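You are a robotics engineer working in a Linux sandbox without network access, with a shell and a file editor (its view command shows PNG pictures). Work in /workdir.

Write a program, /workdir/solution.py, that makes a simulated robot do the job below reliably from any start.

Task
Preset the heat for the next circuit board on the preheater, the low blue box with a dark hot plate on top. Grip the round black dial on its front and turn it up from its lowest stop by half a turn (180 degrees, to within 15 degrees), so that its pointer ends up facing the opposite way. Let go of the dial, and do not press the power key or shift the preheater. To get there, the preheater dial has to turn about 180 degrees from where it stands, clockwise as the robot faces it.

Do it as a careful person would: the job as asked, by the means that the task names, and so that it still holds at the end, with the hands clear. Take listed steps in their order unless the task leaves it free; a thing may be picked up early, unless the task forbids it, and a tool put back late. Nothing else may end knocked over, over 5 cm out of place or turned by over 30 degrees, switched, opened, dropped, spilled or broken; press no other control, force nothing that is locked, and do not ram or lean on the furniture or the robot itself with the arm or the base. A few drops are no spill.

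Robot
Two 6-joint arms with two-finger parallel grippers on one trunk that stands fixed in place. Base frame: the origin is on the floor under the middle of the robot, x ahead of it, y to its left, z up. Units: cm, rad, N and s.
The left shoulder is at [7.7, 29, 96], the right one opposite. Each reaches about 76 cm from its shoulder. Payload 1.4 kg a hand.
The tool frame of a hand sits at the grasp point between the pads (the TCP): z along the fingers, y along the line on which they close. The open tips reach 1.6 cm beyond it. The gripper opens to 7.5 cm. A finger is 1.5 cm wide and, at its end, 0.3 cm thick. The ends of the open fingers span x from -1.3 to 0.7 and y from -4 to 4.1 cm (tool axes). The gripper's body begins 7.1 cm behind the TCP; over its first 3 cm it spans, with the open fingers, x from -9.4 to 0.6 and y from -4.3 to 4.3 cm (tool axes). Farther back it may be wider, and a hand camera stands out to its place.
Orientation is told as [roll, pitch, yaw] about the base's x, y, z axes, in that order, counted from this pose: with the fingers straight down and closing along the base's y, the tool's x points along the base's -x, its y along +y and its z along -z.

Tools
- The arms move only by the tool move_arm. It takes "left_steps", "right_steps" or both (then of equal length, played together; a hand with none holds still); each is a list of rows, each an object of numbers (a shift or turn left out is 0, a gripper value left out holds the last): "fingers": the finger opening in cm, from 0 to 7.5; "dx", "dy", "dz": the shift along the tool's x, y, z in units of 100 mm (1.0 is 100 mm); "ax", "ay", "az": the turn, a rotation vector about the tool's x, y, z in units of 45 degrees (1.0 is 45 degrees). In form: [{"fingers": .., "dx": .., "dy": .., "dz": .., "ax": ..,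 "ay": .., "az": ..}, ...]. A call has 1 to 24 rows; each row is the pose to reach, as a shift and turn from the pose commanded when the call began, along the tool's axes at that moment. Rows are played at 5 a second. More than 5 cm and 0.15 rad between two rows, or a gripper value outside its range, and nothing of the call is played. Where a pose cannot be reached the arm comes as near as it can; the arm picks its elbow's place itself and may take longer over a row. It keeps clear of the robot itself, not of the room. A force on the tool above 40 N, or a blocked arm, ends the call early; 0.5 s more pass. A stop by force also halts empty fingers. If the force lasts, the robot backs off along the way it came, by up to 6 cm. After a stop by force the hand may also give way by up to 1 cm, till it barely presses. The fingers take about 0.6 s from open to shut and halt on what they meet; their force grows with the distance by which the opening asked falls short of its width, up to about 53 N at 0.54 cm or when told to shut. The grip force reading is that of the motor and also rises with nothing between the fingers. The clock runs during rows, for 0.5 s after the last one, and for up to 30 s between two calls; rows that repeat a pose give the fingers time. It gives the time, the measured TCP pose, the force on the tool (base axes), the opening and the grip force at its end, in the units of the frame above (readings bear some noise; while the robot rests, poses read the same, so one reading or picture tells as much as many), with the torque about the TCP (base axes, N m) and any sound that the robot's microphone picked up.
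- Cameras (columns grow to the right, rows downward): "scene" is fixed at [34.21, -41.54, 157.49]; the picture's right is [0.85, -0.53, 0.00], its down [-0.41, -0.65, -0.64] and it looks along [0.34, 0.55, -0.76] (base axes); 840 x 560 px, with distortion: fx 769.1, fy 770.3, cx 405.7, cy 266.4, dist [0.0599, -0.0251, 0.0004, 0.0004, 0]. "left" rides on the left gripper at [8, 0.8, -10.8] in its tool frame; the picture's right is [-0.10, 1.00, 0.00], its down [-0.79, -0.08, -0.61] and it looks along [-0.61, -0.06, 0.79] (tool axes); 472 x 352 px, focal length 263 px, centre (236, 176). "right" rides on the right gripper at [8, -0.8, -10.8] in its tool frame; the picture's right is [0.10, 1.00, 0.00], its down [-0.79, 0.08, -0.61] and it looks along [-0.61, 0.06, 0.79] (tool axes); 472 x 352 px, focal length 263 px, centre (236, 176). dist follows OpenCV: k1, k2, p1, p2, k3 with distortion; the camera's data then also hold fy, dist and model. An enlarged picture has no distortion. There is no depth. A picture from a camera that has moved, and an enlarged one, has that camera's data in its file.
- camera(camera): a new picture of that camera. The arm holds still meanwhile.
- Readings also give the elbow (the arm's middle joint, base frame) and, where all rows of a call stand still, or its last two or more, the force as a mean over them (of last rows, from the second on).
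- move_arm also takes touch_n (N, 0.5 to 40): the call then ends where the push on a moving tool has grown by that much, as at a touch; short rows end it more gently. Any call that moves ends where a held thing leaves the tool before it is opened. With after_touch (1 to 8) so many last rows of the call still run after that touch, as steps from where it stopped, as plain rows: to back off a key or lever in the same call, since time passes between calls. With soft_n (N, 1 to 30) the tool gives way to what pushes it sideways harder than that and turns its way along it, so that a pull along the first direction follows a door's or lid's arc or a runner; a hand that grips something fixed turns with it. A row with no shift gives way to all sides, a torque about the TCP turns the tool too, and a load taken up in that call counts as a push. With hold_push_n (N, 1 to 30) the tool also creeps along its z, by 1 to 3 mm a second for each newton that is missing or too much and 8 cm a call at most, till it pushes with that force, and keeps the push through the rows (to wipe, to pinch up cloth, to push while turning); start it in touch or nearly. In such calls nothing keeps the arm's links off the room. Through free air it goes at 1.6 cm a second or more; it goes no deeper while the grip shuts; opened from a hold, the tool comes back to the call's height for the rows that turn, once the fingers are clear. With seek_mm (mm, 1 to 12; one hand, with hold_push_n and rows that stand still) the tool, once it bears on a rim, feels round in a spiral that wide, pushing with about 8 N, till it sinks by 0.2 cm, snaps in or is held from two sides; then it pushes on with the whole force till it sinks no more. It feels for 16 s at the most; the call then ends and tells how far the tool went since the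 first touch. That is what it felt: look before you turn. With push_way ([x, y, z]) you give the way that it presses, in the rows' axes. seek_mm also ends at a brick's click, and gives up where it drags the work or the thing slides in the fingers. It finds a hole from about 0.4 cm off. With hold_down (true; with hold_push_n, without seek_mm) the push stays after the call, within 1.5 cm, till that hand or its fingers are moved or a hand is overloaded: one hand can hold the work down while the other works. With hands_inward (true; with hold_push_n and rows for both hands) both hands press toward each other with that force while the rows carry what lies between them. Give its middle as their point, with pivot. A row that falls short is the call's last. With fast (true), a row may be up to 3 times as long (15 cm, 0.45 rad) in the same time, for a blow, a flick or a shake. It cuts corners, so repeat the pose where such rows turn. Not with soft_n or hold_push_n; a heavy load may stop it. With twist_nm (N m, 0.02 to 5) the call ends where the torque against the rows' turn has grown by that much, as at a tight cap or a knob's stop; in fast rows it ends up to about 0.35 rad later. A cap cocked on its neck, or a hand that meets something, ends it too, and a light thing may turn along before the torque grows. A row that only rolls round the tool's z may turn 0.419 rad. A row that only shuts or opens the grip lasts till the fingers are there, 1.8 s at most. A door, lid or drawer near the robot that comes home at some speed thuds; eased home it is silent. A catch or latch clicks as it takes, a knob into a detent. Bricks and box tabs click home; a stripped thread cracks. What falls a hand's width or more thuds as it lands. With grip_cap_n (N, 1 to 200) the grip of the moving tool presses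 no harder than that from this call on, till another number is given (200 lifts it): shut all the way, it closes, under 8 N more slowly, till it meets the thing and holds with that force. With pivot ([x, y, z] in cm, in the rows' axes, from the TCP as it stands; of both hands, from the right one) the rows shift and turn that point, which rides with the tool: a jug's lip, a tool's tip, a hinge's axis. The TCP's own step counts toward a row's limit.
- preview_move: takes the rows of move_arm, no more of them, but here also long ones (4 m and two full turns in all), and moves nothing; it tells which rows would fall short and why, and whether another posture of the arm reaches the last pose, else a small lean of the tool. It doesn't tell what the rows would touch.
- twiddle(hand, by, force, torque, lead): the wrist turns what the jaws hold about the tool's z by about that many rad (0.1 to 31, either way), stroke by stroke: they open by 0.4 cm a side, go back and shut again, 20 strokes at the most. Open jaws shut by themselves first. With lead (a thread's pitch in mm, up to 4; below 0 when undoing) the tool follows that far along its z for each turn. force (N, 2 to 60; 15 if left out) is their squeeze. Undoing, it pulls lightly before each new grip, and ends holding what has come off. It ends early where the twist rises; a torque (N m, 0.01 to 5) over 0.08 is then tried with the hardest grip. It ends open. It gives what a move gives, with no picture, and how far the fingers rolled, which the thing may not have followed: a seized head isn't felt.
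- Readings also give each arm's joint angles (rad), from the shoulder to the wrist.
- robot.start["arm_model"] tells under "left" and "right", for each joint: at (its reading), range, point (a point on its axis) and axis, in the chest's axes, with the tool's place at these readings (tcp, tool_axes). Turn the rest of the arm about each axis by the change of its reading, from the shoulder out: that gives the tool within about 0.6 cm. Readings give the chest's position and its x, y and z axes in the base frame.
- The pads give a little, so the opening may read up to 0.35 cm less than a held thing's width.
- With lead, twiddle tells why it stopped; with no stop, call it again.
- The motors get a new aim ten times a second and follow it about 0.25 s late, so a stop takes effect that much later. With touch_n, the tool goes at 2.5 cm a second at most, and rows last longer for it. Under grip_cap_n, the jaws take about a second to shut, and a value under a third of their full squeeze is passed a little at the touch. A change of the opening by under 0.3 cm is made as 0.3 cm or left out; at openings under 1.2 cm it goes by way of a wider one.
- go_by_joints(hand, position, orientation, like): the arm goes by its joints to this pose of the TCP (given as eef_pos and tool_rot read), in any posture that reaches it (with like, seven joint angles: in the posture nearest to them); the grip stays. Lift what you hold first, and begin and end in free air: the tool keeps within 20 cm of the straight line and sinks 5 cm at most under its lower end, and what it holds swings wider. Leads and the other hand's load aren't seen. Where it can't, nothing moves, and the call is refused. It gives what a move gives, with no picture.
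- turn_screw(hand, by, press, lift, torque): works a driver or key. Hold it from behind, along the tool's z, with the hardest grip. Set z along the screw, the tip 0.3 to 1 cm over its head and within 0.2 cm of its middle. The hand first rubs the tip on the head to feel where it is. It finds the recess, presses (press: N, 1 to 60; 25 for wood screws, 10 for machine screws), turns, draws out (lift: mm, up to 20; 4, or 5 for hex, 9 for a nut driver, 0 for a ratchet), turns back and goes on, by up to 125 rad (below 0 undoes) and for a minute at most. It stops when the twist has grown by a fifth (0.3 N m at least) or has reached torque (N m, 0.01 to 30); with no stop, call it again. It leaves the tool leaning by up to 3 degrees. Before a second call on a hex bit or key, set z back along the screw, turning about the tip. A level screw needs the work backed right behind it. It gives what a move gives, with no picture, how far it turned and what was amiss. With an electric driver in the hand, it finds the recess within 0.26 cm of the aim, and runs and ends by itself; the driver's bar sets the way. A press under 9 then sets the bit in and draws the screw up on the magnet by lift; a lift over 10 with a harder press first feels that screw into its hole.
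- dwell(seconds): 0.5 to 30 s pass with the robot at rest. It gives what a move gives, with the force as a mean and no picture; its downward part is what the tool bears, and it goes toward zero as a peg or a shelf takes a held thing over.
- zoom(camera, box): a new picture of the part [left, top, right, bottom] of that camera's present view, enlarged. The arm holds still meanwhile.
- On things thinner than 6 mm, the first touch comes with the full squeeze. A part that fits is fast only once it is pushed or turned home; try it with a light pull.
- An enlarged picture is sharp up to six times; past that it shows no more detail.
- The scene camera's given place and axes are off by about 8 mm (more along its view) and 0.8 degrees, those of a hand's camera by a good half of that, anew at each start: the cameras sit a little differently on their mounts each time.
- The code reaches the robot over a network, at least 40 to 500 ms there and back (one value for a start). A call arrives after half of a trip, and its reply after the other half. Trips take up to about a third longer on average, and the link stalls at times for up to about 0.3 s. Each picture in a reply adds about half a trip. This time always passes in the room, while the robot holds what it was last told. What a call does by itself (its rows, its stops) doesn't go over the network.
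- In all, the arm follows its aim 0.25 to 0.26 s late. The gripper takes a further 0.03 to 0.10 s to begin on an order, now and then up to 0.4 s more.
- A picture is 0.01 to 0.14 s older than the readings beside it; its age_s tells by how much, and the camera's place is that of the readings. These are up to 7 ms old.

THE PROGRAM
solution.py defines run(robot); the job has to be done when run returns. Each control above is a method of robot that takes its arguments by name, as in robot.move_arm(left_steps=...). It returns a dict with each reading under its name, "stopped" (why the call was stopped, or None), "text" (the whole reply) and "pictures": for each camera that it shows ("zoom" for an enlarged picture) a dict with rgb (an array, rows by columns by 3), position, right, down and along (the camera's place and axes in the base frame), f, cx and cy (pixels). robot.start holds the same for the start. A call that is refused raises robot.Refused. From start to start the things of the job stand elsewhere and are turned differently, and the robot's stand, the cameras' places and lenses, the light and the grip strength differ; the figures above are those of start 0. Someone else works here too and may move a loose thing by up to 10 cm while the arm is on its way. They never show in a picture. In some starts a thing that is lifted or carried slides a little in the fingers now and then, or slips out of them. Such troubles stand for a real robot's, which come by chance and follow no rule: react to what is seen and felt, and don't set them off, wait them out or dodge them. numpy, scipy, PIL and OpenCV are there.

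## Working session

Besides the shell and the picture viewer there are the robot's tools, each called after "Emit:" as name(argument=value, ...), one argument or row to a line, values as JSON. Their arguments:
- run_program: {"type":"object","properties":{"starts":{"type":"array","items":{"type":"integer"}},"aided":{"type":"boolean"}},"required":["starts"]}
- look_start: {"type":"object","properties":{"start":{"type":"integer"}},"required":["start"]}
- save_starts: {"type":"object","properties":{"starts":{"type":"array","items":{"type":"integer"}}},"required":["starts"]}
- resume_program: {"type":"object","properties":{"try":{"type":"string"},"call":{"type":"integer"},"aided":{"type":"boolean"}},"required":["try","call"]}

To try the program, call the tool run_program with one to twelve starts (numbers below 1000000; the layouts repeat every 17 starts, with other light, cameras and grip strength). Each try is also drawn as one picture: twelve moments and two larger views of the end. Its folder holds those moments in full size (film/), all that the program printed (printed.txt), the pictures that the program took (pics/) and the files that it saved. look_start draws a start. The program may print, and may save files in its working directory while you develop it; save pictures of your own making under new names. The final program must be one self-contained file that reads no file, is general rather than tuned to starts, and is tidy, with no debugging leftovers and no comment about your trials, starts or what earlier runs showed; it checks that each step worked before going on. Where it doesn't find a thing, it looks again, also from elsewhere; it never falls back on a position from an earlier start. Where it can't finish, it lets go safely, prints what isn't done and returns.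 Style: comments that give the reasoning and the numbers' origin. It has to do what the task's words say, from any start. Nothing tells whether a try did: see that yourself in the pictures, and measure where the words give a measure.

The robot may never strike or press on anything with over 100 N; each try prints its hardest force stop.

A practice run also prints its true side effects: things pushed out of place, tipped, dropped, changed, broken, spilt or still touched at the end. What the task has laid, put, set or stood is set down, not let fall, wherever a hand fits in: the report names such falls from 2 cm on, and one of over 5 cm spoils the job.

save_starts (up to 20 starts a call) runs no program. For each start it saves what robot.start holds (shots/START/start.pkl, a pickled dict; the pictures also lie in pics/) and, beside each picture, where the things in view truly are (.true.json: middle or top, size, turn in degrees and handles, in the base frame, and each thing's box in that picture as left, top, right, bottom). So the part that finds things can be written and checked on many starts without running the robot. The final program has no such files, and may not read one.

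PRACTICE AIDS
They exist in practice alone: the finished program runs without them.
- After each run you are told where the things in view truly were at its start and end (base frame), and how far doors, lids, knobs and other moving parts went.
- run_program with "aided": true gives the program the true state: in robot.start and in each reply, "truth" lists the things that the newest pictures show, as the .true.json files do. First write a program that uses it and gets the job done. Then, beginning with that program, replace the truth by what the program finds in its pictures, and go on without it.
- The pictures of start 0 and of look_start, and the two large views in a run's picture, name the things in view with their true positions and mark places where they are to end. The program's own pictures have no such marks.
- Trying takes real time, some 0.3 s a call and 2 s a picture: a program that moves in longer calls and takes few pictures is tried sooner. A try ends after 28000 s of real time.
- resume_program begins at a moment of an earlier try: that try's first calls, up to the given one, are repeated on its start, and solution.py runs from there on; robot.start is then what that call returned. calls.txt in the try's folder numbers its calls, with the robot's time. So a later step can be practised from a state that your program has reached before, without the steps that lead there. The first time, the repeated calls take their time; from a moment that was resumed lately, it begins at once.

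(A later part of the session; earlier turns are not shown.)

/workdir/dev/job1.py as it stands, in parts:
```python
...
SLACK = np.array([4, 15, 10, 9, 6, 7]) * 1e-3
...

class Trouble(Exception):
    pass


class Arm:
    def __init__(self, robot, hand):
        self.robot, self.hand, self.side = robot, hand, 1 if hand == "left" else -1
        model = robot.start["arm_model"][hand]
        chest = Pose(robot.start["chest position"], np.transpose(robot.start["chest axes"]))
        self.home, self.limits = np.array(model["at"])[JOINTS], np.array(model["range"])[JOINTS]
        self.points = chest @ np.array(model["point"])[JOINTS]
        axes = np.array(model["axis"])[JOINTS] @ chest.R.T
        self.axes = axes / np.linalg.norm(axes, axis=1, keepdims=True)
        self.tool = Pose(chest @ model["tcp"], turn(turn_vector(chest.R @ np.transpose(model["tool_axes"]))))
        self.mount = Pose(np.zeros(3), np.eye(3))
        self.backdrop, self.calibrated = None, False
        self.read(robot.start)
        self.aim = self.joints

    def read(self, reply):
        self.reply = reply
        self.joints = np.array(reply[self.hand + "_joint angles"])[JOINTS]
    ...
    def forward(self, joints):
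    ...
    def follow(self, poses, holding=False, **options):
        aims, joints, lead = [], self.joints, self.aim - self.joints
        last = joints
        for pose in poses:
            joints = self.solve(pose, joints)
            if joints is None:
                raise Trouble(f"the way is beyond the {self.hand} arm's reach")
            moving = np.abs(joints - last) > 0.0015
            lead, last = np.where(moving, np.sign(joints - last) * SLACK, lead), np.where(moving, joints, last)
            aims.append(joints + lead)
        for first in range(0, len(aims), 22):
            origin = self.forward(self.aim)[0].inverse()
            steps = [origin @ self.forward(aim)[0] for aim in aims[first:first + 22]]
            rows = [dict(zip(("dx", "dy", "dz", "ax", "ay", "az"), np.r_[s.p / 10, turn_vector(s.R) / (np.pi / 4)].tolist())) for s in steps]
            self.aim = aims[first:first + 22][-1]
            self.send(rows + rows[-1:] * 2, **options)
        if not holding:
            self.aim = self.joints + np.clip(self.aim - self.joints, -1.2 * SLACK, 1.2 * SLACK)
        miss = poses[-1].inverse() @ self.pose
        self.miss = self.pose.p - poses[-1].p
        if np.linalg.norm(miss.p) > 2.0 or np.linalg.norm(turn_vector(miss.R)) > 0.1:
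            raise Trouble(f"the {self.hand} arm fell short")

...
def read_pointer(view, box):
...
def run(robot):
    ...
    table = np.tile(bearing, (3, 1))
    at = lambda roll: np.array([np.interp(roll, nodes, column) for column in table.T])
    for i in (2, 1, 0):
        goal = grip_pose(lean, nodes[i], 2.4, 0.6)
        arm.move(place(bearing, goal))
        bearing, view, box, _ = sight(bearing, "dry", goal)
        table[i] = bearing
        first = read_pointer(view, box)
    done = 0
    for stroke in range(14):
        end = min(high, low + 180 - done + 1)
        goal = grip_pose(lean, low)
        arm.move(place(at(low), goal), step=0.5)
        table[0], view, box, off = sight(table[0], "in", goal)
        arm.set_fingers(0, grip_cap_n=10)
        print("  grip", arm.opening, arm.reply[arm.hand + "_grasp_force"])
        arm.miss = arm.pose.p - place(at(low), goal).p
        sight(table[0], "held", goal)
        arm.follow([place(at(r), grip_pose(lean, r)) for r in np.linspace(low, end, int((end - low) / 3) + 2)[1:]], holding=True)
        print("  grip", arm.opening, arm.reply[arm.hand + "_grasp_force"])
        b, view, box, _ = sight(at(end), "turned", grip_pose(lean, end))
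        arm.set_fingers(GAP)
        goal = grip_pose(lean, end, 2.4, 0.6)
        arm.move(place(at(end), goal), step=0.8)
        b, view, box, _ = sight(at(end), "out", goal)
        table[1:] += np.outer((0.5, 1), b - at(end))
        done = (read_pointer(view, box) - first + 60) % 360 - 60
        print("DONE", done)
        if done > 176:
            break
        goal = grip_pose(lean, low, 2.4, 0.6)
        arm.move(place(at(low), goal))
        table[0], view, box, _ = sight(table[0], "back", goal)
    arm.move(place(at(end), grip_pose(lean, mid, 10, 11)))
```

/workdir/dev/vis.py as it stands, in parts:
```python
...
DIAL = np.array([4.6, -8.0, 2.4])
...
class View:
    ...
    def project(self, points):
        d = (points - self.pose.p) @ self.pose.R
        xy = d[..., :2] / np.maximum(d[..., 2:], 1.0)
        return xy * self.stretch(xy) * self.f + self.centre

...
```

View /workdir/runs/010_start33/film.png

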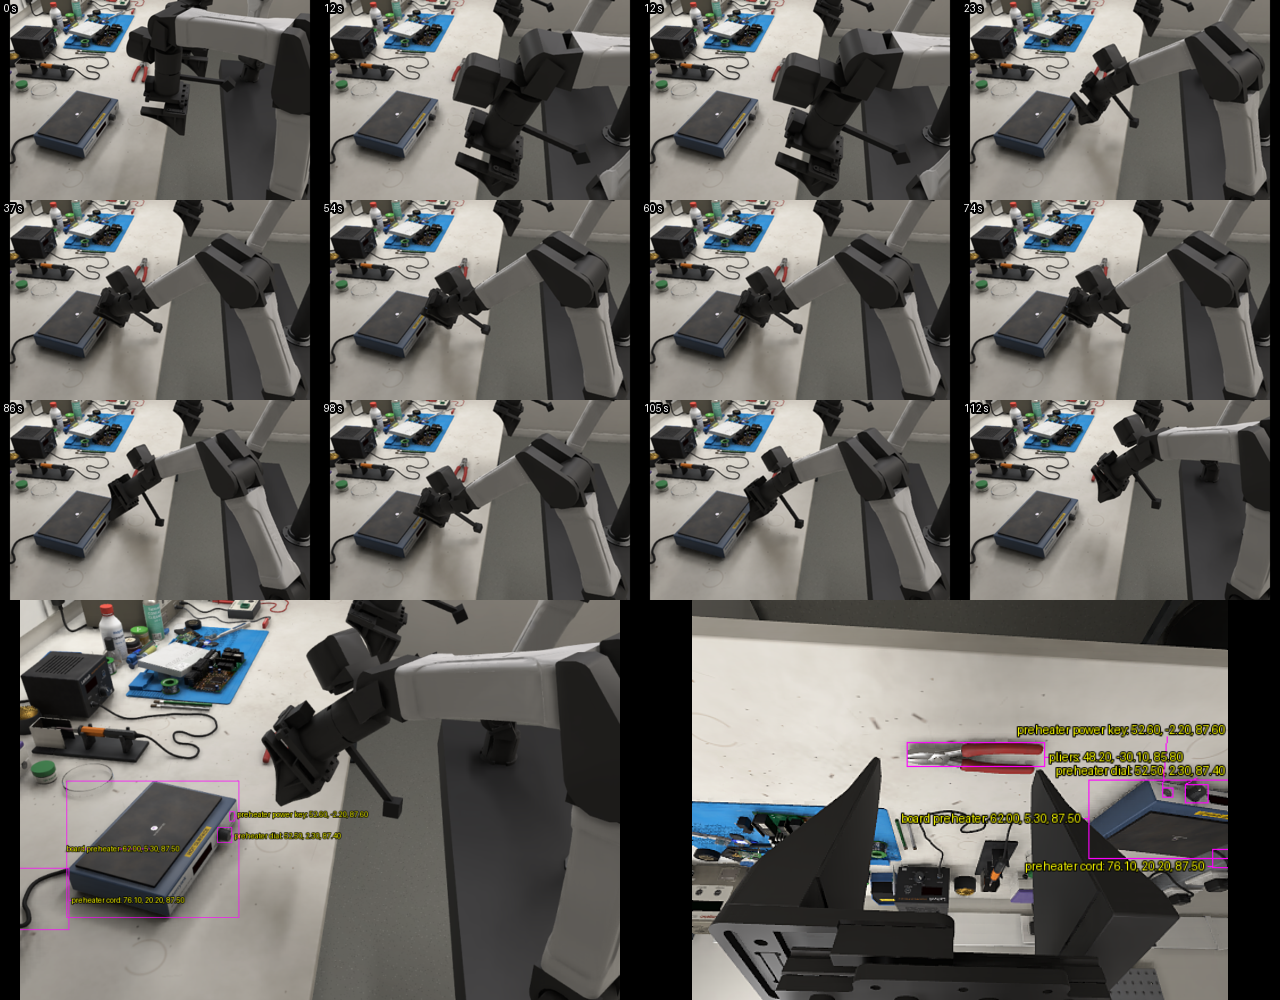

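```bash
cd /workdir; head -24 runs/010_start33/printed.txt | cut -c1-220
```

```text
scene 0.82 0.93 [53.1   1.96 87.41 -0.   -0.   -1.74] left 41 -25 25
  mount [-0.4  -0.04 -0.05] {'finger -1': (39, 40), 'finger 1': (38, 40), 'tip -1': (4, 4), 'tip 1': (4, 4)}
approach t 18.0 share 0.97 dial [53.71  1.8  87.69] off [ 0.07 -0.56 -0.36] [-0.09  1.   -0.01] miss [ 0.04 -0.12 -0.09] F [-2.3, 3.8, -1.6] w 7.51
approach t 20.5 share 0.91 dial [53.77  2.09 87.64] off [ 0.26  0.05 -0.04] [-0.08  0.51  0.06] miss [ 0.06  0.02 -0.08] F [-0.7, -0.5, 1.3] w 7.51
approach t 22.9 share 0.99 dial [53.76  2.03 87.78] off [-0.17  0.17  0.  ] [ 0.61 -0.26 -0.5 ] miss [0.19 0.04 0.14] F [-3.0, 2.3, 0.4] w 7.51
   pointer -120.2 contrast 3.68 conc 0.997
plan 41 -25 25 True
dry t 27.6 share 0.99 dial [53.52  1.78 87.59] off [-0.14  0.27  0.21] [-0.46 -0.02 -0.26] miss [ 0.05 -0.15  0.03] F [-3.5, 4.4, 0.2] w 3.16
   pointer -118.9 contrast 3.67 conc 0.998
dry t 30.8 share 0.99 dial [53.72  2.04 87.83] off [ 0.41 -0.05 -0.09] [ 0.84 -0.14  0.04] miss [ 0.08 -0.14  0.14] F [1.9, -3.2, -1.0] w 3.16
   pointer -119.3 contrast 4.02 conc 0.997
dry t 34.0 share 0.96 dial [53.71  2.06 87.92] off [0.14 0.03 0.1 ] [ 0.17 -0.24  0.26] miss [ 0.01 -0.1   0.19] F [5.5, -2.8, -0.9] w 3.16
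   pointer -119.8 contrast 3.47 conc 0.998
in t 37.0 share 0.98 dial [53.65  2.11 87.79] off [0.07 0.01 0.06] [-0.22 -0.08  0.64] miss [-0.06 -0.   -0.08] F [-4.2, 2.1, 0.3] w 3.16
  grip 1.97 10.5
held t 40.1 share 0.94 dial [53.66  2.08 87.83] off [-0.01  0.06 -0.03] [-0.34  0.02  0.11] miss [ 0.07 -0.04  0.01] F [-1.2, 0.9, 2.5] w 1.97
  grip 1.97 9.9
turned t 45.2 share 0.98 dial [53.53  1.77 87.6 ] off [-0.03  0.03 -0.04] [-0.27 -0.06  0.14] miss [ 0.05  0.02 -0.04] F [-3.6, 4.3, 0.5] w 1.97
out t 49.7 share 1.00 dial [53.54  1.77 87.68] off [0.08 0.17 0.01] [-0.02 -0.31 -0.01] miss [ 0.17 -0.11  0.1 ] F [4.1, -2.9, 0.7] w 3.16
   pointer -71.0 contrast 3.38 conc 0.998
DONE 48.78622463360166
back t 54.0 share 0.95 dial [53.69  2.06 87.92] off [-0.24 -0.19 -0.22] [ 0.03  0.38 -0.18] miss [-0.11  0.21 -0.08] F [3.8, -2.4, -0.6] w 3.16
in t 57.0 share 0.94 dial [53.65  2.08 87.8 ] off [-0.03 -0.08 -0.21] [-0.2   0.26 -0.14] miss [-0.12  0.06 -0.33] F [-4.5, 2.3, -0.3] w 3.16
  grip 1.97 10.3
```

Emit:
run_program(
  starts=[2,3,11,13,8,0],
)

```text
start 2: the program ran to its end; ended at 146 s after 118 calls; force stops 0; side effects: none; picture: runs/011_start2/film.png
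truly, at the start (base frame, cm): preheater dial middle [72.9, -4.9, 87.4], turned to 0.0 degrees (shut 0.0, open 240.0); board preheater middle [82.8, -6.4, 87.5], turned -126.0 degrees
truly, at the end (base frame, cm): preheater dial middle [72.9, -4.8, 87.4], turned to 174.5 degrees (shut 0.0, open 240.0); board preheater middle [82.8, -6.4, 87.5], turned -126.0 degrees; preheater power key middle [71.0, -8.9, 87.6], slid to -0.0 (shut 0.0, open 0.2); preheater cord middle [102.5, 4.1, 87.9]
truly, parts that move: preheater dial turns from 0 (shut) to 240 (open) degrees: 0 at the start, 0 to 174.5 on the way, 174.5 at the end; preheater power key slides from 0 (shut) to 2 (open) mm: -0 at the start, -0 to -0 on the way, -0 at the end
ter 2.0 contrast 3.37 conc 0.997
DONE 124.55183482993849
back t 107.8 share 1.00 dial [73.54 -5.42 87.24] off [-0.09  0.32  0.54] [ 0.27  0.72 -0.21] miss [0.15 0.14 0.6 ] F [2.1, -0.3, 0.7] w 3.17
in t 110.0 share 0.99 dial [73.7  -5.66 87.17] off [-0.07 -0.18  0.4 ] [-0.06  0.04 -0.04] miss [ 0.07 -0.07  0.33] F [-8.5, -3.4, 0.0] w 3.17
  grip 1.95 10.3
held t 112.5 share 0.97 dial [73.65 -5.6  87.17] off [-0.   -0.09  0.05] [-0.41 -0.56  0.47] miss [-0.13  0.12  0.05] F [-3.4, -0.6, 1.3] w 1.95
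  grip 1.98 11.5
turned t 115.0 share 0.94 dial [73.8  -5.53 87.28] off [-0.   -0.15 -0.03] [ 0.15 -0.42  0.34] miss [ 0.03 -0.07 -0.13] F [7.2, 2.3, -2.3] w 1.98
out t 118.0 share 0.99 dial [73.62 -5.32 87.39] off [-0.06 -0.01 -0.06] [0.14 0.39 0.56] miss [ 0.01  0.1  -0.05] F [4.7, 1.5, -2.1] w 3.17
   pointer 28.1 contrast 3.18 conc 0.997
DONE 150.67785015359223
back t 120.4 share 1.00 dial [73.52 -5.39 87.22] off [-0.07  0.32  0.45] [ 0.21  0.48 -0.38] miss [0.1  0.1  0.51] F [-7.6, -3.9, -0.2] w 3.17
in t 122.6 share 1.00 dial [73.67 -5.67 87.17] off [-0.25 -0.23  0.28] [0.02 0.12 0.43] miss [0.12 0.07 0.24] F [-8.6, -3.0, 0.0] w 3.17
  grip 1.95 11.0
held t 125.2 share 0.94 dial [73.67 -5.66 87.17] off [-0.08 -0.3  -0.07] [-0.29 -0.53  0.34] miss [-0.18  0.26 -0.06] F [-6.4, -3.3, 0.0] w 1.95
  grip 1.98 11.8
turned t 127.8 share 0.92 dial [73.78 -5.59 87.3 ] off [-0.12 -0.31 -0.09] [ 0.32 -0.13  0.26] miss [-0.01  0.02 -0.18] F [8.2, 3.2, -2.0] w 1.98
out t 131.0 share 0.98 dial [73.65 -5.34 87.41] off [-0.08 -0.03 -0.17] [ 0.07  0.13 -0.04] miss [ 0.04  0.05 -0.15] F [6.5, 2.8, -2.4] w 3.17
   pointer 51.5 contrast 3.46 conc 0.998
DONE 174.04886710468483
back t 133.4 share 1.00 dial [73.54 -5.4  87.22] off [0.08 0.32 0.45] [ 0.56  0.38 -0.42] miss [ 0.06 -0.01  0.49] F [-8.8, -3.4, 0.9] w 3.17
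in t 135.5 share 0.99 dial [73.67 -5.67 87.16] off [-0.12 -0.28  0.34] [ 0.07  0.28 -0.03] miss [-0.01  0.01  0.28] F [-5.8, -1.4, 0.2] w 3.17
  grip 1.95 10.2
held t 138.2 share 0.93 dial [73.67 -5.63 87.13] off [ 0.02 -0.27  0.09] [-0.25 -0.52  0.19] miss [-0.22  0.18  0.07] F [2.2, 0.8, 2.6] w 1.95
  grip 1.98 11.1
turned t 140.0 share 0.94 dial [73.73 -5.62 87.26] off [ 0.03 -0.25  0.02] [ 0.25 -0.82  0.43] miss [-0.03 -0.13 -0.02] F [7.2, 3.4, -0.7] w 1.98
out t 143.2 share 1.00 dial [73.55 -5.38 87.35] off [-0.07 -0.07 -0.29] [-0.23 -0.19  0.47] miss [-0.02  0.07 -0.24] F [7.5, 3.0, -1.6] w 3.17
   pointer 56.7 contrast 3.22 conc 0.998
DONE 179.24175167911235

start 3: the program ran to its end; ended at 143 s after 84 calls; force stops 0; side effects: none; picture: runs/011_start3/film.png
truly, at the start (base frame, cm): preheater dial middle [64.8, 3.2, 87.4], turned to 0.0 degrees (shut 0.0, open 240.0); board preheater middle [65.8, 13.1, 87.5], turned -33.0 degrees; pliers middle [43.2, -30.1, 85.8], turned -90.0 degrees; iron cord middle [67.6, -30.4, 85.6]; preheater cord middle [67.8, 31.9, 88.5]
truly, at the end (base frame, cm): preheater dial middle [64.8, 3.2, 87.4], turned to 182.5 degrees (shut 0.0, open 240.0); board preheater middle [65.8, 13.1, 87.5], turned -33.0 degrees; preheater power key middle [69.0, 1.5, 87.6], slid to -0.0 (shut 0.0, open 0.2); glass dish middle [77.0, -10.5, 85.7], turned -90.0 degrees; soldering iron middle [80.1, -21.5, 89.1], turned -90.0 degrees; solder mask lid middle [85.2, -10.5, 87.7], turned -90.0 degrees; iron cord middle [67.6, -30.4, 85.6]; solder mask pot middle [85.2, -10.5, 86.3], turned -90.0 degrees; iron stand middle [81.7, -21.5, 87.6], turned -90.0 degrees; curing start key middle [90.0, -12.0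, 86.6], slid to -0.0 (shut 0.0, open 0.2); curing box lid middle [95.4, -7.0, 90.3], turned to -0.0 degrees (shut 0.0, open 105.0); ultraviolet curing box middle [95.5, -7.0, 87.4], turned -90.0 degrees; preheater cord middle [67.8, 31.9, 88.5]; preheater plug middle [79.0, 29.7, 90.1], turned -90.0 degrees; used carbon filter middle [94.9, 13.9, 94.4], turned -78.0 degrees; extractor power key middle [99.2, 10.2, 101.0], slid to -0.0 (shut 0.0, open 0.2)
truly, parts that move: preheater dial turns from 0 (shut) to 240 (open) degrees: 0 at the start, 0 to 182.5 on the way, 182.5 at the end; preheater power key slides from 0 (shut) to 2 (open) mm: -0 at the start, -0 to -0 on the way, -0 at the end; curing start key slides from 0 (shut) to 2 (open) mm: -0 at the start, -0 to -0 on the way, -0 at the end; curing box lid turns from 0 (shut) to 105 (open) degrees: -0 at the start, -0 to -0 on the way, -0 at the end; extractor power key slides from 0 (shut) to 2 (open) mm: -0 at the start, -0 to -0 on the way, -0 at the end
 3.17
   pointer 10.5 contrast 3.54 conc 0.998
DONE 130.60382392819557
back t 92.4 share 0.94 dial [65.18  4.7  87.89] off [-0.11 -0.12  0.06] [0.05 0.05 0.52] miss [-0.03  0.01 -0.04] F [1.0, -0.4, 1.3] w 3.17
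in t 95.4 share 0.86 dial [65.04  4.67 87.98] off [ 0.14  0.12 -0.  ] [-0.02 -0.25 -0.44] miss [ 0.05 -0.02  0.08] F [-4.3, -4.3, 1.3] w 3.17
  grip 1.98 11.9
held t 98.5 share 0.70 dial [64.98  4.65 87.92] off [0.16 0.18 0.05] [-0.82  0.19 -0.43] miss [ 0.18  0.04 -0.  ] F [-2.4, -2.6, 0.7] w 1.98
  grip 1.95 10.9
turned t 103.6 share 0.96 dial [65.46  4.38 87.93] off [-0.01  0.06  0.02] [ 0.05 -0.1  -0.35] miss [-0.03  0.07 -0.08] F [-7.0, -2.0, 0.2] w 1.95
out t 108.4 share 0.99 dial [65.52  4.37 88.05] off [-0.04  0.03 -0.29] [ 0.11 -0.16  0.25] miss [-0.    0.05 -0.27] F [5.5, 2.8, 0.0] w 3.17
   pointer 54.6 contrast 3.79 conc 0.998
DONE 174.68309198221274
back t 112.4 share 0.94 dial [65.13  4.69 87.84] off [-0.21 -0.09  0.18] [0.07 0.06 0.36] miss [-0.14  0.07  0.05] F [-1.7, -2.3, 1.2] w 3.17
in t 115.5 share 0.90 dial [65.08  4.72 87.97] off [ 0.03  0.05 -0.1 ] [0.36 0.05 0.51] miss [0.   0.07 0.03] F [-4.1, -3.2, 1.6] w 3.17
  grip 1.95 11.4
held t 118.6 share 0.72 dial [64.97  4.65 87.91] off [0.08 0.21 0.1 ] [-0.36  0.22 -0.46] miss [0.09 0.04 0.04] F [-2.6, -3.5, 1.4] w 1.95
  grip 1.95 11.7
turned t 121.1 share 0.86 dial [65.16  4.38 88.06] off [0.08 0.2  0.06] [-1.02 -0.19 -0.38] miss [ 0.21 -0.2   0.08] F [-0.8, 0.0, -2.4] w 1.95
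out t 125.2 share 1.00 dial [65.33  4.33 88.04] off [-0.5   0.13 -0.26] [ 0.04  0.29 -0.97] miss [-0.12 -0.02 -0.26] F [6.0, 3.8, -2.2] w 3.17
   pointer 55.6 contrast 4.33 conc 0.997
DONE 175.66376849439555
back t 127.4 share 0.89 dial [65.08  4.63 87.85] off [-0.09  0.17  0.24] [ 0.25  0.51 -0.69] miss [0.07 0.05 0.11] F [1.1, -0.5, 2.6] w 3.17
in t 130.2 share 0.87 dial [65.05  4.68 87.98] off [ 0.11 -0.04 -0.02] [-0.18 -0.52  0.37] miss [ 0.03 -0.03  0.11] F [-4.7, -3.7, 1.1] w 3.17
  grip 1.98 12.3
held t 133.6 share 0.68 dial [65.06  4.66 87.94] off [ 0.19 -0.05 -0.02] [-0.55 -0.59  0.79] miss [ 0.13 -0.16 -0.07] F [-4.3, -2.9, 1.1] w 1.98
  grip 1.98 12.1
turned t 136.0 share 0.83 dial [65.2   4.41 88.06] off [0.19 0.02 0.02] [-0.79 -0.32 -0.38] miss [ 0.23 -0.31  0.04] F [5.7, 4.9, -3.6] w 1.98
out t 140.0 share 0.97 dial [65.34  4.33 88.03] off [-0.39  0.04 -0.17] [-0.39  0.18 -0.39] miss [-0.08 -0.06 -0.18] F [5.4, 2.9, -0.7] w 3.17
   pointer 59.3 contrast 4.35 conc 0.997
DONE 179.31891429695537

start 11: the program ran to its end; ended at 89 s after 63 calls; force stops 0; side effects: none; picture: runs/011_start11/film.png
truly, at the start (base frame, cm): preheater dial middle [61.8, 12.3, 87.4], turned to 0.0 degrees (shut 0.0, open 240.0); board preheater middle [67.5, 4.1, 87.5], turned -173.0 degrees; pliers middle [53.2, -35.1, 85.8], turned -90.0 degrees; preheater power key middle [57.6, 10.8, 87.6], slid to -0.0 (shut 0.0, open 0.2); iron cord middle [77.6, -35.4, 85.6]
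truly, at the end (base frame, cm): preheater dial middle [61.8, 12.3, 87.4], turned to 181.6 degrees (shut 0.0, open 240.0); board preheater middle [67.5, 4.1, 87.5], turned -172.0 degrees; preheater cord middle [81.1, 11.5, 87.7]; pliers middle [53.2, -35.1, 85.8], turned -90.0 degrees; preheater plug middle [89.0, 24.7, 90.1], turned -90.0 degrees; fume extractor cord middle [99.6, 19.9, 87.4]
truly, parts that move: preheater dial turns from 0 (shut) to 240 (open) degrees: 0 at the start, 0 to 181.6 on the way, 181.6 at the end; preheater power key slides from 0 (shut) to 2 (open) mm: -0 at the start, -0 to -0 on the way, -0 at the end
er -67.9 contrast 3.68 conc 0.998
DONE 50.54232615037142
back t 44.7 share 0.97 dial [62.48 12.41 86.95] off [ 0.16  0.23 -0.04] [ 0.24 -0.11 -0.26] miss [ 0.03 -0.01  0.01] F [-1.2, -0.6, 1.2] w 3.17
in t 46.8 share 0.91 dial [62.32 12.16 86.87] off [-0.06 -0.05 -0.06] [ 0.07 -0.07 -0.19] miss [-0.09 -0.18 -0.14] F [-6.1, 0.6, -0.6] w 3.17
  grip 1.95 11.0
held t 49.3 share 0.88 dial [62.37 12.22 86.89] off [-0.04 -0.   -0.2 ] [ 0.08 -0.57 -0.02] miss [ 0.08  0.07 -0.18] F [-4.6, 0.8, 0.9] w 1.95
  grip 1.95 9.9
turned t 53.8 share 0.90 dial [62.64 12.37 86.29] off [-0.17  0.07 -0.1 ] [-0.17 -0.1  -0.03] miss [ 0.04 -0.13 -0.2 ] F [3.7, -0.1, 1.1] w 1.95
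out t 56.8 share 0.99 dial [62.7  12.47 86.36] off [ 0.08  0.02 -0.18] [-0.57 -0.06 -0.15] miss [-0.15 -0.01 -0.21] F [3.3, -1.4, -2.2] w 3.17
   pointer -18.9 contrast 3.70 conc 0.998
DONE 99.5587582324209
back t 60.4 share 0.94 dial [62.41 12.49 86.96] off [ 0.26  0.13 -0.17] [-0.02 -0.48 -0.12] miss [-0.16  0.16 -0.08] F [-6.0, -0.3, 0.6] w 3.17
in t 62.6 share 0.87 dial [62.24 12.14 86.94] off [-0.37 -0.15 -0.09] [ 0.25 -0.2   0.07] miss [ 0.18 -0.15 -0.11] F [7.2, 0.0, 1.2] w 3.17
  grip 1.97 10.3
held t 64.9 share 0.87 dial [62.28 12.2  86.92] off [-0.1  -0.06 -0.28] [-0.01 -0.95 -0.11] miss [ 0.11  0.14 -0.3 ] F [-1.3, 1.1, 0.7] w 1.97
  grip 1.95 10.3
turned t 69.4 share 0.89 dial [62.64 12.35 86.26] off [-0.16 -0.03 -0.08] [-0.07  0.16  0.33] miss [ 0.09 -0.07 -0.18] F [4.9, -0.5, -0.2] w 1.95
out t 72.3 share 1.00 dial [62.73 12.47 86.4 ] off [ 0.2  -0.19 -0.4 ] [-0.07 -0.42  0.  ] miss [-0.22  0.15 -0.36] F [3.7, -0.7, -3.0] w 3.17
   pointer 26.9 contrast 3.68 conc 0.998
DONE 145.3167652071452
back t 76.0 share 0.96 dial [62.42 12.51 86.93] off [ 0.31  0.18 -0.14] [-0.46 -0.39 -0.15] miss [-0.12  0.13 -0.15] F [-2.7, -0.3, 1.0] w 3.17
in t 78.0 share 0.88 dial [62.27 12.2  86.88] off [-0.22 -0.2  -0.29] [ 0.24 -0.16  0.3 ] miss [ 0.05 -0.07 -0.34] F [-3.1, 0.8, 0.4] w 3.17
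  grip 1.98 10.8
held t 80.4 share 0.89 dial [62.24 12.2  86.9 ] off [-0.1  -0.21 -0.37] [ 0.17 -0.77  0.05] miss [ 0.01  0.23 -0.35] F [0.0, 0.6, 1.2] w 1.98
  grip 1.98 10.3
turned t 83.8 share 0.97 dial [62.51 12.33 86.45] off [-0.26 -0.15 -0.22] [-0.14 -0.31  0.16] miss [ 0.09 -0.1  -0.28] F [5.9, -0.7, -3.3] w 1.98
out t 86.8 share 1.00 dial [62.55 12.55 86.54] off [-0.   -0.27 -0.28] [-0.2  -0.34 -0.13] miss [-0.13  0.2  -0.25] F [3.9, -0.9, -1.1] w 3.18
   pointer 61.2 contrast 3.46 conc 0.998
DONE 179.67079326436695

start 13: the program ran to its end; ended at 92 s after 62 calls; force stops 0; side effects: none; picture: runs/011_start13/film.png
truly, at the start (base frame, cm): preheater dial middle [55.2, 2.9, 87.4], turned to 0.0 degrees (shut 0.0, open 240.0); board preheater middle [64.8, 5.8, 87.5], turned -101.0 degrees; preheater power key middle [55.3, -1.5, 87.6], slid to -0.0 (shut 0.0, open 0.2); pliers middle [48.2, -30.1, 85.8], turned -90.0 degrees
truly, at the end (base frame, cm): preheater dial middle [55.2, 2.9, 87.4], turned to 178.5 degrees (shut 0.0, open 240.0); board preheater middle [64.8, 5.8, 87.5], turned -101.0 degrees; preheater power key middle [55.3, -1.5, 87.6], slid to -0.0 (shut 0.0, open 0.2); pliers middle [48.2, -30.1, 85.8], turned -90.0 degrees; preheater cord middle [77.5, 20.4, 87.4]; glass dish middle [82.0, -10.5, 85.7], turned -90.0 degrees
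truly, parts that move: preheater dial turns from 0 (shut) to 240 (open) degrees: 0 at the start, 0 to 178.5 on the way, 178.5 at the end; preheater power key slides from 0 (shut) to 2 (open) mm: -0 at the start, -0 to -0 on the way, -0 at the end; curing start key slides from 0 (shut) to 2 (open) mm: -0 at the start, -0 to -0 on the way, -0 at the end
3.15
   pointer -74.9 contrast 3.51 conc 0.998
DONE 46.91179134320623
back t 45.1 share 0.95 dial [55.77  1.95 89.99] off [-0.07 -0.14 -0.32] [ 0.2   0.37 -0.21] miss [-0.11  0.07 -0.12] F [4.5, -2.1, -0.7] w 3.15
in t 47.5 share 0.95 dial [55.75  1.94 89.81] off [-0.04 -0.02 -0.06] [-0.35 -0.2  -0.15] miss [-0.04  0.03 -0.24] F [-4.1, 1.7, 0.1] w 3.15
  grip 2.0 12.1
held t 50.0 share 0.97 dial [55.74  1.96 89.79] off [ 0.01  0.01 -0.03] [-0.78 -0.31 -0.04] miss [-0.01  0.01 -0.05] F [-4.3, 2.7, 0.2] w 2.0
  grip 1.98 11.1
turned t 54.6 share 0.97 dial [55.16  1.27 89.8 ] off [-0.04 -0.03  0.  ] [ 0.53 -0.81 -0.25] miss [ 0.06  0.01 -0.13] F [-3.2, 4.4, 0.6] w 1.98
out t 57.8 share 0.97 dial [55.07  1.3  89.86] off [ 0.11 -0.06  0.01] [-0.91  0.23  0.02] miss [-0.09 -0.07 -0.06] F [4.1, -3.5, 0.0] w 3.17
   pointer -23.7 contrast 3.43 conc 0.997
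DONE 98.1175193934285
back t 61.6 share 0.94 dial [55.74  1.93 89.96] off [-0.12 -0.   -0.2 ] [-0.18 -0.07 -0.15] miss [ 0.01  0.13 -0.05] F [4.4, -1.8, -1.1] w 3.17
in t 63.8 share 0.95 dial [55.71  1.93 89.79] off [-0.01  0.08  0.03] [-0.41 -0.11 -0.14] miss [ 0.05 -0.01 -0.14] F [-4.8, 2.1, 0.3] w 3.17
  grip 1.98 11.5
held t 66.3 share 0.93 dial [55.74  1.95 89.78] off [0.01 0.04 0.01] [-0.51 -0.11 -0.33] miss [0.07 0.01 0.  ] F [-4.0, 1.4, 1.4] w 1.98
  grip 1.98 11.6
turned t 70.9 share 0.96 dial [55.13  1.27 89.8 ] off [-0.07  0.02  0.  ] [ 0.52 -0.59 -0.33] miss [ 0.1   0.02 -0.06] F [-3.4, 3.5, 0.2] w 1.98
out t 74.1 share 0.97 dial [55.06  1.28 89.95] off [ 0.05 -0.04 -0.27] [ 0.06 -0.21 -0.27] miss [-0.05 -0.06 -0.19] F [3.8, -3.4, -0.4] w 3.17
   pointer 25.7 contrast 3.48 conc 0.998
DONE 147.45754957088306
back t 77.9 share 0.96 dial [55.75  1.96 90.02] off [-0.09 -0.08 -0.13] [0.74 0.45 0.06] miss [-0.04  0.12  0.11] F [2.9, -1.9, -0.7] w 3.17
in t 80.3 share 0.94 dial [55.72  1.96 89.84] off [-0.08 -0.04  0.11] [ 0.15 -0.25  0.26] miss [-0.04  0.09 -0.07] F [-4.4, 2.1, 0.3] w 3.17
  grip 1.98 12.0
held t 82.8 share 0.96 dial [55.75  1.96 89.77] off [-0.08 -0.04  0.16] [-0.2  -0.44  0.05] miss [0.01 0.09 0.1 ] F [-3.3, 1.6, 0.8] w 1.98
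  grip 1.98 11.0
turned t 86.4 share 0.97 dial [55.48  1.4  89.86] off [-0.03 -0.04  0.18] [-0.51 -1.   -0.09] miss [-0.02 -0.12 -0.04] F [-3.5, 3.8, -0.8] w 1.98
out t 89.6 share 0.99 dial [55.49  1.41 89.96] off [-0.03 -0.03  0.32] [-0.62 -0.76 -0.33] miss [-0.01 -0.1   0.2 ] F [3.2, -3.0, -1.1] w 3.17
   pointer 59.7 contrast 3.55 conc 0.998
DONE 181.51937713189403

start 8: the program ran to its end; ended at 108 s after 62 calls; force stops 0; side effects: none; picture: runs/011_start8/film.png
truly, at the start (base frame, cm): preheater dial middle [55.7, 19.8, 87.4], turned to 0.0 degrees (shut 0.0, open 240.0); board preheater middle [63.1, 13.0, 87.5], turned -160.0 degrees; pliers middle [53.2, -35.1, 85.8], turned -90.0 degrees; preheater power key middle [51.9, 17.5, 87.6], slid to -0.0 (shut 0.0, open 0.2); iron cord middle [77.6, -35.4, 85.6]; flux brush middle [79.8, -45.2, 85.4], turned 2.0 degrees; lacquer brush middle [79.8, -47.2, 85.4], turned 2.0 degrees
truly, at the end (base frame, cm): preheater dial middle [55.7, 19.8, 87.4], turned to 187.3 degrees (shut 0.0, open 240.0); board preheater middle [63.0, 13.0, 87.5], turned -160.0 degrees; preheater power key middle [51.9, 17.5, 87.6], slid to -0.0 (shut 0.0, open 0.2); pliers middle [53.2, -35.1, 85.8], turned -90.0 degrees; preheater cord middle [79.4, 14.5, 87.6]; preheater plug middle [89.0, 24.7, 90.1], turned -90.0 degrees
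truly, parts that move: preheater dial turns from 0 (shut) to 240 (open) degrees: 0 at the start, 0 to 187.3 on the way, 187.3 at the end; preheater power key slides from 0 (shut) to 2 (open) mm: -0 at the start, -0 to -0 on the way, -0 at the end

   pointer -69.0 contrast 3.24 conc 0.997
DONE 51.9763140948193
back t 53.1 share 0.90 dial [56.34 19.28 87.1 ] off [ 0.14  0.19 -0.01] [-0.6  -0.55 -0.56] miss [-0.09 -0.01  0.  ] F [-7.4, -2.0, -0.4] w 3.17
in t 55.8 share 0.80 dial [56.33 19.05 87.06] off [-0.03 -0.23 -0.34] [ 0.15 -0.2   0.03] miss [-0.04  0.   -0.38] F [-4.0, 0.0, 0.1] w 3.17
  grip 1.97 11.0
held t 59.0 share 0.84 dial [56.34 19.07 87.06] off [ 0.16 -0.15 -0.46] [ 0.62 -0.76  0.3 ] miss [-0.18  0.12 -0.46] F [2.4, 0.9, 2.7] w 1.97
  grip 1.97 10.5
turned t 64.2 share 0.88 dial [56.59 19.22 87.37] off [-0.19 -0.15 -0.39] [ 0.02 -0.67  0.55] miss [ 0.14  0.03 -0.39] F [7.2, -1.1, -3.6] w 1.97
out t 68.2 share 0.98 dial [56.56 19.42 87.39] off [-0.   -0.09 -0.08] [0.04 0.05 0.06] miss [-0.04  0.11 -0.06] F [4.3, -0.4, -0.2] w 3.17
   pointer -18.9 contrast 3.18 conc 0.997
DONE 102.11606836094859
back t 72.5 share 0.89 dial [56.32 19.27 87.09] off [ 0.16  0.16 -0.09] [-0.37 -0.71 -0.16] miss [-0.13  0.02 -0.06] F [-7.9, -2.1, -0.7] w 3.17
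in t 75.2 share 0.81 dial [56.32 19.03 87.05] off [ 0.33 -0.31 -0.56] [-0.19 -1.5  -0.04] miss [-0.41 -0.05 -0.59] F [-5.3, 0.0, 0.2] w 3.17
  grip 1.98 11.3
held t 78.4 share 0.85 dial [56.33 19.07 87.06] off [ 0.2  -0.17 -0.59] [ 0.43 -1.21  0.32] miss [-0.22  0.14 -0.59] F [4.2, 1.7, 2.9] w 1.98
  grip 1.98 11.0
turned t 83.6 share 0.84 dial [56.55 19.16 87.39] off [-0.32 -0.19 -0.54] [ 0.34 -0.21  0.5 ] miss [ 0.23  0.02 -0.55] F [7.1, -0.4, -3.9] w 1.98
out t 87.6 share 0.99 dial [56.57 19.44 87.4 ] off [ 0.06 -0.06 -0.57] [ 0.23 -0.36  0.16] miss [-0.07  0.06 -0.57] F [2.9, -0.6, -1.0] w 3.18
   pointer 34.0 contrast 3.22 conc 0.997
DONE 154.93827543274628
back t 92.0 share 0.90 dial [56.35 19.26 87.09] off [0.19 0.09 0.02] [-0.02 -0.25  0.03] miss [-0.14  0.09  0.06] F [-6.8, -2.1, 0.1] w 3.18
in t 94.7 share 0.88 dial [56.35 19.04 87.03] off [-0.4  -0.01  0.33] [0.04 0.41 0.32] miss [ 0.38 -0.08  0.26] F [-5.4, 0.4, -0.3] w 3.18
  grip 1.95 13.7
held t 97.4 share 0.87 dial [56.36 19.08 87.06] off [-0.01  0.07  0.01] [ 0.64 -0.75  0.47] miss [ 0.04 -0.02  0.04] F [0.0, 1.0, 0.2] w 1.95
  grip 1.95 12.7
turned t 101.0 share 0.86 dial [56.56 19.24 87.18] off [0.04 0.07 0.01] [-0.14 -0.66  0.08] miss [ 0.03 -0.3  -0.05] F [4.7, 0.3, -0.7] w 1.95
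out t 105.0 share 0.93 dial [56.5  19.34 87.26] off [-0.01 -0.24  0.04] [-0.26  0.07  0.06] miss [-0.07  0.11  0.05] F [3.4, 0.0, -0.9] w 3.15
   pointer 69.2 contrast 3.25 conc 0.997
DONE 190.213538808756

start 0: the program ran to its end; ended at 107 s after 62 calls; force stops 0; side effects: none; picture: runs/011_start0/film.png
truly, at the start (base frame, cm): preheater dial middle [58.9, 3.3, 87.4], turned to 0.0 degrees (shut 0.0, open 240.0); board preheater middle [66.0, 10.3, 87.5], turned -73.0 degrees; pliers middle [48.2, -35.1, 85.8], turned -90.0 degrees; preheater power key middle [61.0, -0.6, 87.6], slid to -0.0 (shut 0.0, open 0.2)
truly, at the end (base frame, cm): preheater dial middle [58.9, 3.3, 87.4], turned to 178.3 degrees (shut 0.0, open 240.0); board preheater middle [66.0, 10.3, 87.5], turned -73.0 degrees; preheater power key middle [61.0, -0.6, 87.6], slid to -0.0 (shut 0.0, open 0.2); preheater cord middle [77.0, 20.0, 87.7]; glass dish middle [82.0, -15.5, 85.7], turned -90.0 degrees; preheater plug middle [84.0, 24.7, 90.1], turned -90.0 degrees
truly, parts that move: preheater dial turns from 0 (shut) to 240 (open) degrees: 0 at the start, 0 to 178.3 on the way, 178.3 at the end; preheater power key slides from 0 (shut) to 2 (open) mm: -0 at the start, -0 to -0 on the way, -0 at the end; curing start key slides from 0 (shut) to 2 (open) mm: -0 at the start, -0 to -0 on the way, -0 at the end; curing box lid turns from 0 (shut) to 105 (open) degrees: -0 at the start, -0 to -0 on the way, -0 at the end
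.8, -0.6] w 3.17
   pointer -72.0 contrast 3.23 conc 0.998
DONE 48.64148999217059
back t 52.7 share 0.99 dial [59.    3.69 87.78] off [0.11 0.12 0.07] [ 0.31 -0.01 -0.04] miss [0.01 0.14 0.09] F [-5.0, -5.2, 0.0] w 3.17
in t 55.4 share 1.00 dial [59.14  3.46 87.76] off [-0.26 -0.1   0.11] [0.01 0.16 0.62] miss [-0.03  0.    0.09] F [-5.2, -4.3, -0.7] w 3.17
  grip 2.0 10.1
held t 58.4 share 1.00 dial [59.11  3.57 87.77] off [0.   0.03 0.13] [-0.04 -0.46  0.52] miss [0.   0.12 0.14] F [2.6, 3.5, 1.9] w 2.0
  grip 1.98 10.2
turned t 63.5 share 0.98 dial [59.16  3.33 88.16] off [0.04 0.05 0.17] [ 0.22 -0.45  0.09] miss [ 0.13 -0.15  0.15] F [5.4, 3.0, -0.5] w 1.98
out t 67.4 share 1.00 dial [59.11  3.47 88.2 ] off [-0.18  0.09  0.06] [ 0.21  0.32 -0.08] miss [0.06 0.2  0.09] F [4.9, 1.9, -0.8] w 3.19
   pointer -21.6 contrast 3.16 conc 0.997
DONE 99.0145143133854
back t 71.7 share 0.98 dial [59.    3.65 87.77] off [ 0.07 -0.06 -0.21] [-0.41 -0.05  0.13] miss [-0.18  0.09 -0.19] F [-3.4, -3.8, -0.6] w 3.19
in t 74.4 share 0.97 dial [59.14  3.45 87.74] off [-0.25 -0.23 -0.01] [-0.43 -0.43  0.36] miss [-0.14 -0.02 -0.04] F [-6.0, -5.1, -0.1] w 3.19
  grip 1.98 11.3
held t 77.4 share 1.00 dial [59.12  3.51 87.75] off [ 0.08 -0.16 -0.02] [-0.56 -0.75  0.35] miss [-0.16 -0.05 -0.01] F [-2.3, -1.9, 0.0] w 1.98
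  grip 1.96 10.1
turned t 82.5 share 0.97 dial [59.23  3.25 88.16] off [-0.04 -0.19 -0.01] [-0.38 -0.53  0.33] miss [-0.08 -0.21 -0.05] F [2.9, 2.0, 0.1] w 1.96
out t 86.2 share 1.00 dial [59.11  3.49 88.23] off [0.24 0.   0.03] [-0.05 -0.31 -0.39] miss [ 0.07 -0.21  0.06] F [5.4, 1.8, -0.7] w 3.17
   pointer 32.9 contrast 3.20 conc 0.998
DONE 153.50843991517056
back t 90.6 share 0.99 dial [58.99  3.68 87.75] off [ 0.1   0.19 -0.02] [ 0.03 -0.31 -0.37] miss [ 0.06  0.16 -0.01] F [-5.1, -5.5, -0.6] w 3.17
in t 93.3 share 0.95 dial [59.14  3.48 87.74] off [-0.27  0.05  0.16] [ 0.12 -0.18  0.46] miss [0.12 0.08 0.15] F [-5.9, -5.5, -0.1] w 3.17
  grip 1.96 10.7
held t 96.3 share 1.00 dial [59.1   3.57 87.74] off [-0.01  0.07  0.21] [ 0.19 -0.44  0.2 ] miss [0.03 0.13 0.21] F [-6.5, -5.9, 0.6] w 1.96
  grip 1.94 10.1
turned t 100.0 share 0.99 dial [59.16  3.5  88.04] off [-0.01  0.09  0.18] [-0.23 -0.77 -0.39] miss [ 0.22 -0.19  0.13] F [5.0, 4.8, 0.4] w 1.94
out t 103.8 share 0.99 dial [59.09  3.58 88.11] off [-0.18  0.06 -0.05] [-0.05 -0.05  0.11] miss [ 0.07  0.05 -0.03] F [5.2, 3.0, -0.3] w 3.15
   pointer 60.4 contrast 3.31 conc 0.997
DONE 181.07232817870343
```

```bash
cd /workdir/dev; python - <<'EOF'
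s=open('job1.py').read()
s=s.replace('''class Trouble(Exception):
    pass
''','''class Trouble(Exception):
    pass


import pickle
LOG = dict(moves=[], zooms=[])
_out = open("debug.txt", "w")
def print(*a):
    _out.write(" ".join(str(x) for x in a) + "\\n"); _out.flush()
''')
s=s.replace('''        self.aim = self.joints

    def read''','''        self.aim = self.joints
        self.drift = np.zeros(6)

    def read''')
s=s.replace('''        last = joints
        for pose in poses:''','''        last = joints
        path = [joints]
        for pose in poses:''')
s=s.replace('''            aims.append(joints + lead)
''','''            aims.append(joints + lead)
            path.append(joints)
''')
s=s.replace('''        if not holding:
            self.aim = self.joints + np.clip(self.aim - self.joints, -1.2 * SLACK, 1.2 * SLACK)
''','''        LOG["moves"].append(dict(hand=self.hand, path=np.array(path), aims=np.array(aims) + self.drift, q=self.joints, holding=holding, J=self.forward(self.joints)[1]))
        if not holding:
            new = self.joints + np.clip(self.aim - self.joints, -1.2 * SLACK, 1.2 * SLACK)
            self.drift = self.drift + self.aim - new
            self.aim = new
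''')
s=s.replace('''        done = (read_pointer(view, box) - first + 60) % 360 - 60
''','''        done = (read_pointer(view, box) - first + 60) % 360 - 60
        if done > 176: snap(view, box)
''')
s=s.replace('''    done = 0
''','''    done = 0
    def snap(view, box):
        u, v = view.project(box @ (DIAL - 1.63 * Y))
        pic = robot.zoom(camera=arm.hand, box=[int(u - 59), int(v - 44), int(u + 59), int(v + 44)])["pictures"]["zoom"]
        LOG["zooms"].append((pic, box.p, box.R))
    snap(view, box)
''')
s+='''    pickle.dump(LOG, open("log.pkl", "wb"))
'''
open('job1b.py','w').write(s)
EOF
cat vis.py job1b.py > ../solution.py; cd /tmp; python -c "import sys;sys.path.insert(0,'/workdir');import solution"; rm -rf /workdir/__pycache__
```

```text
(no output)
```

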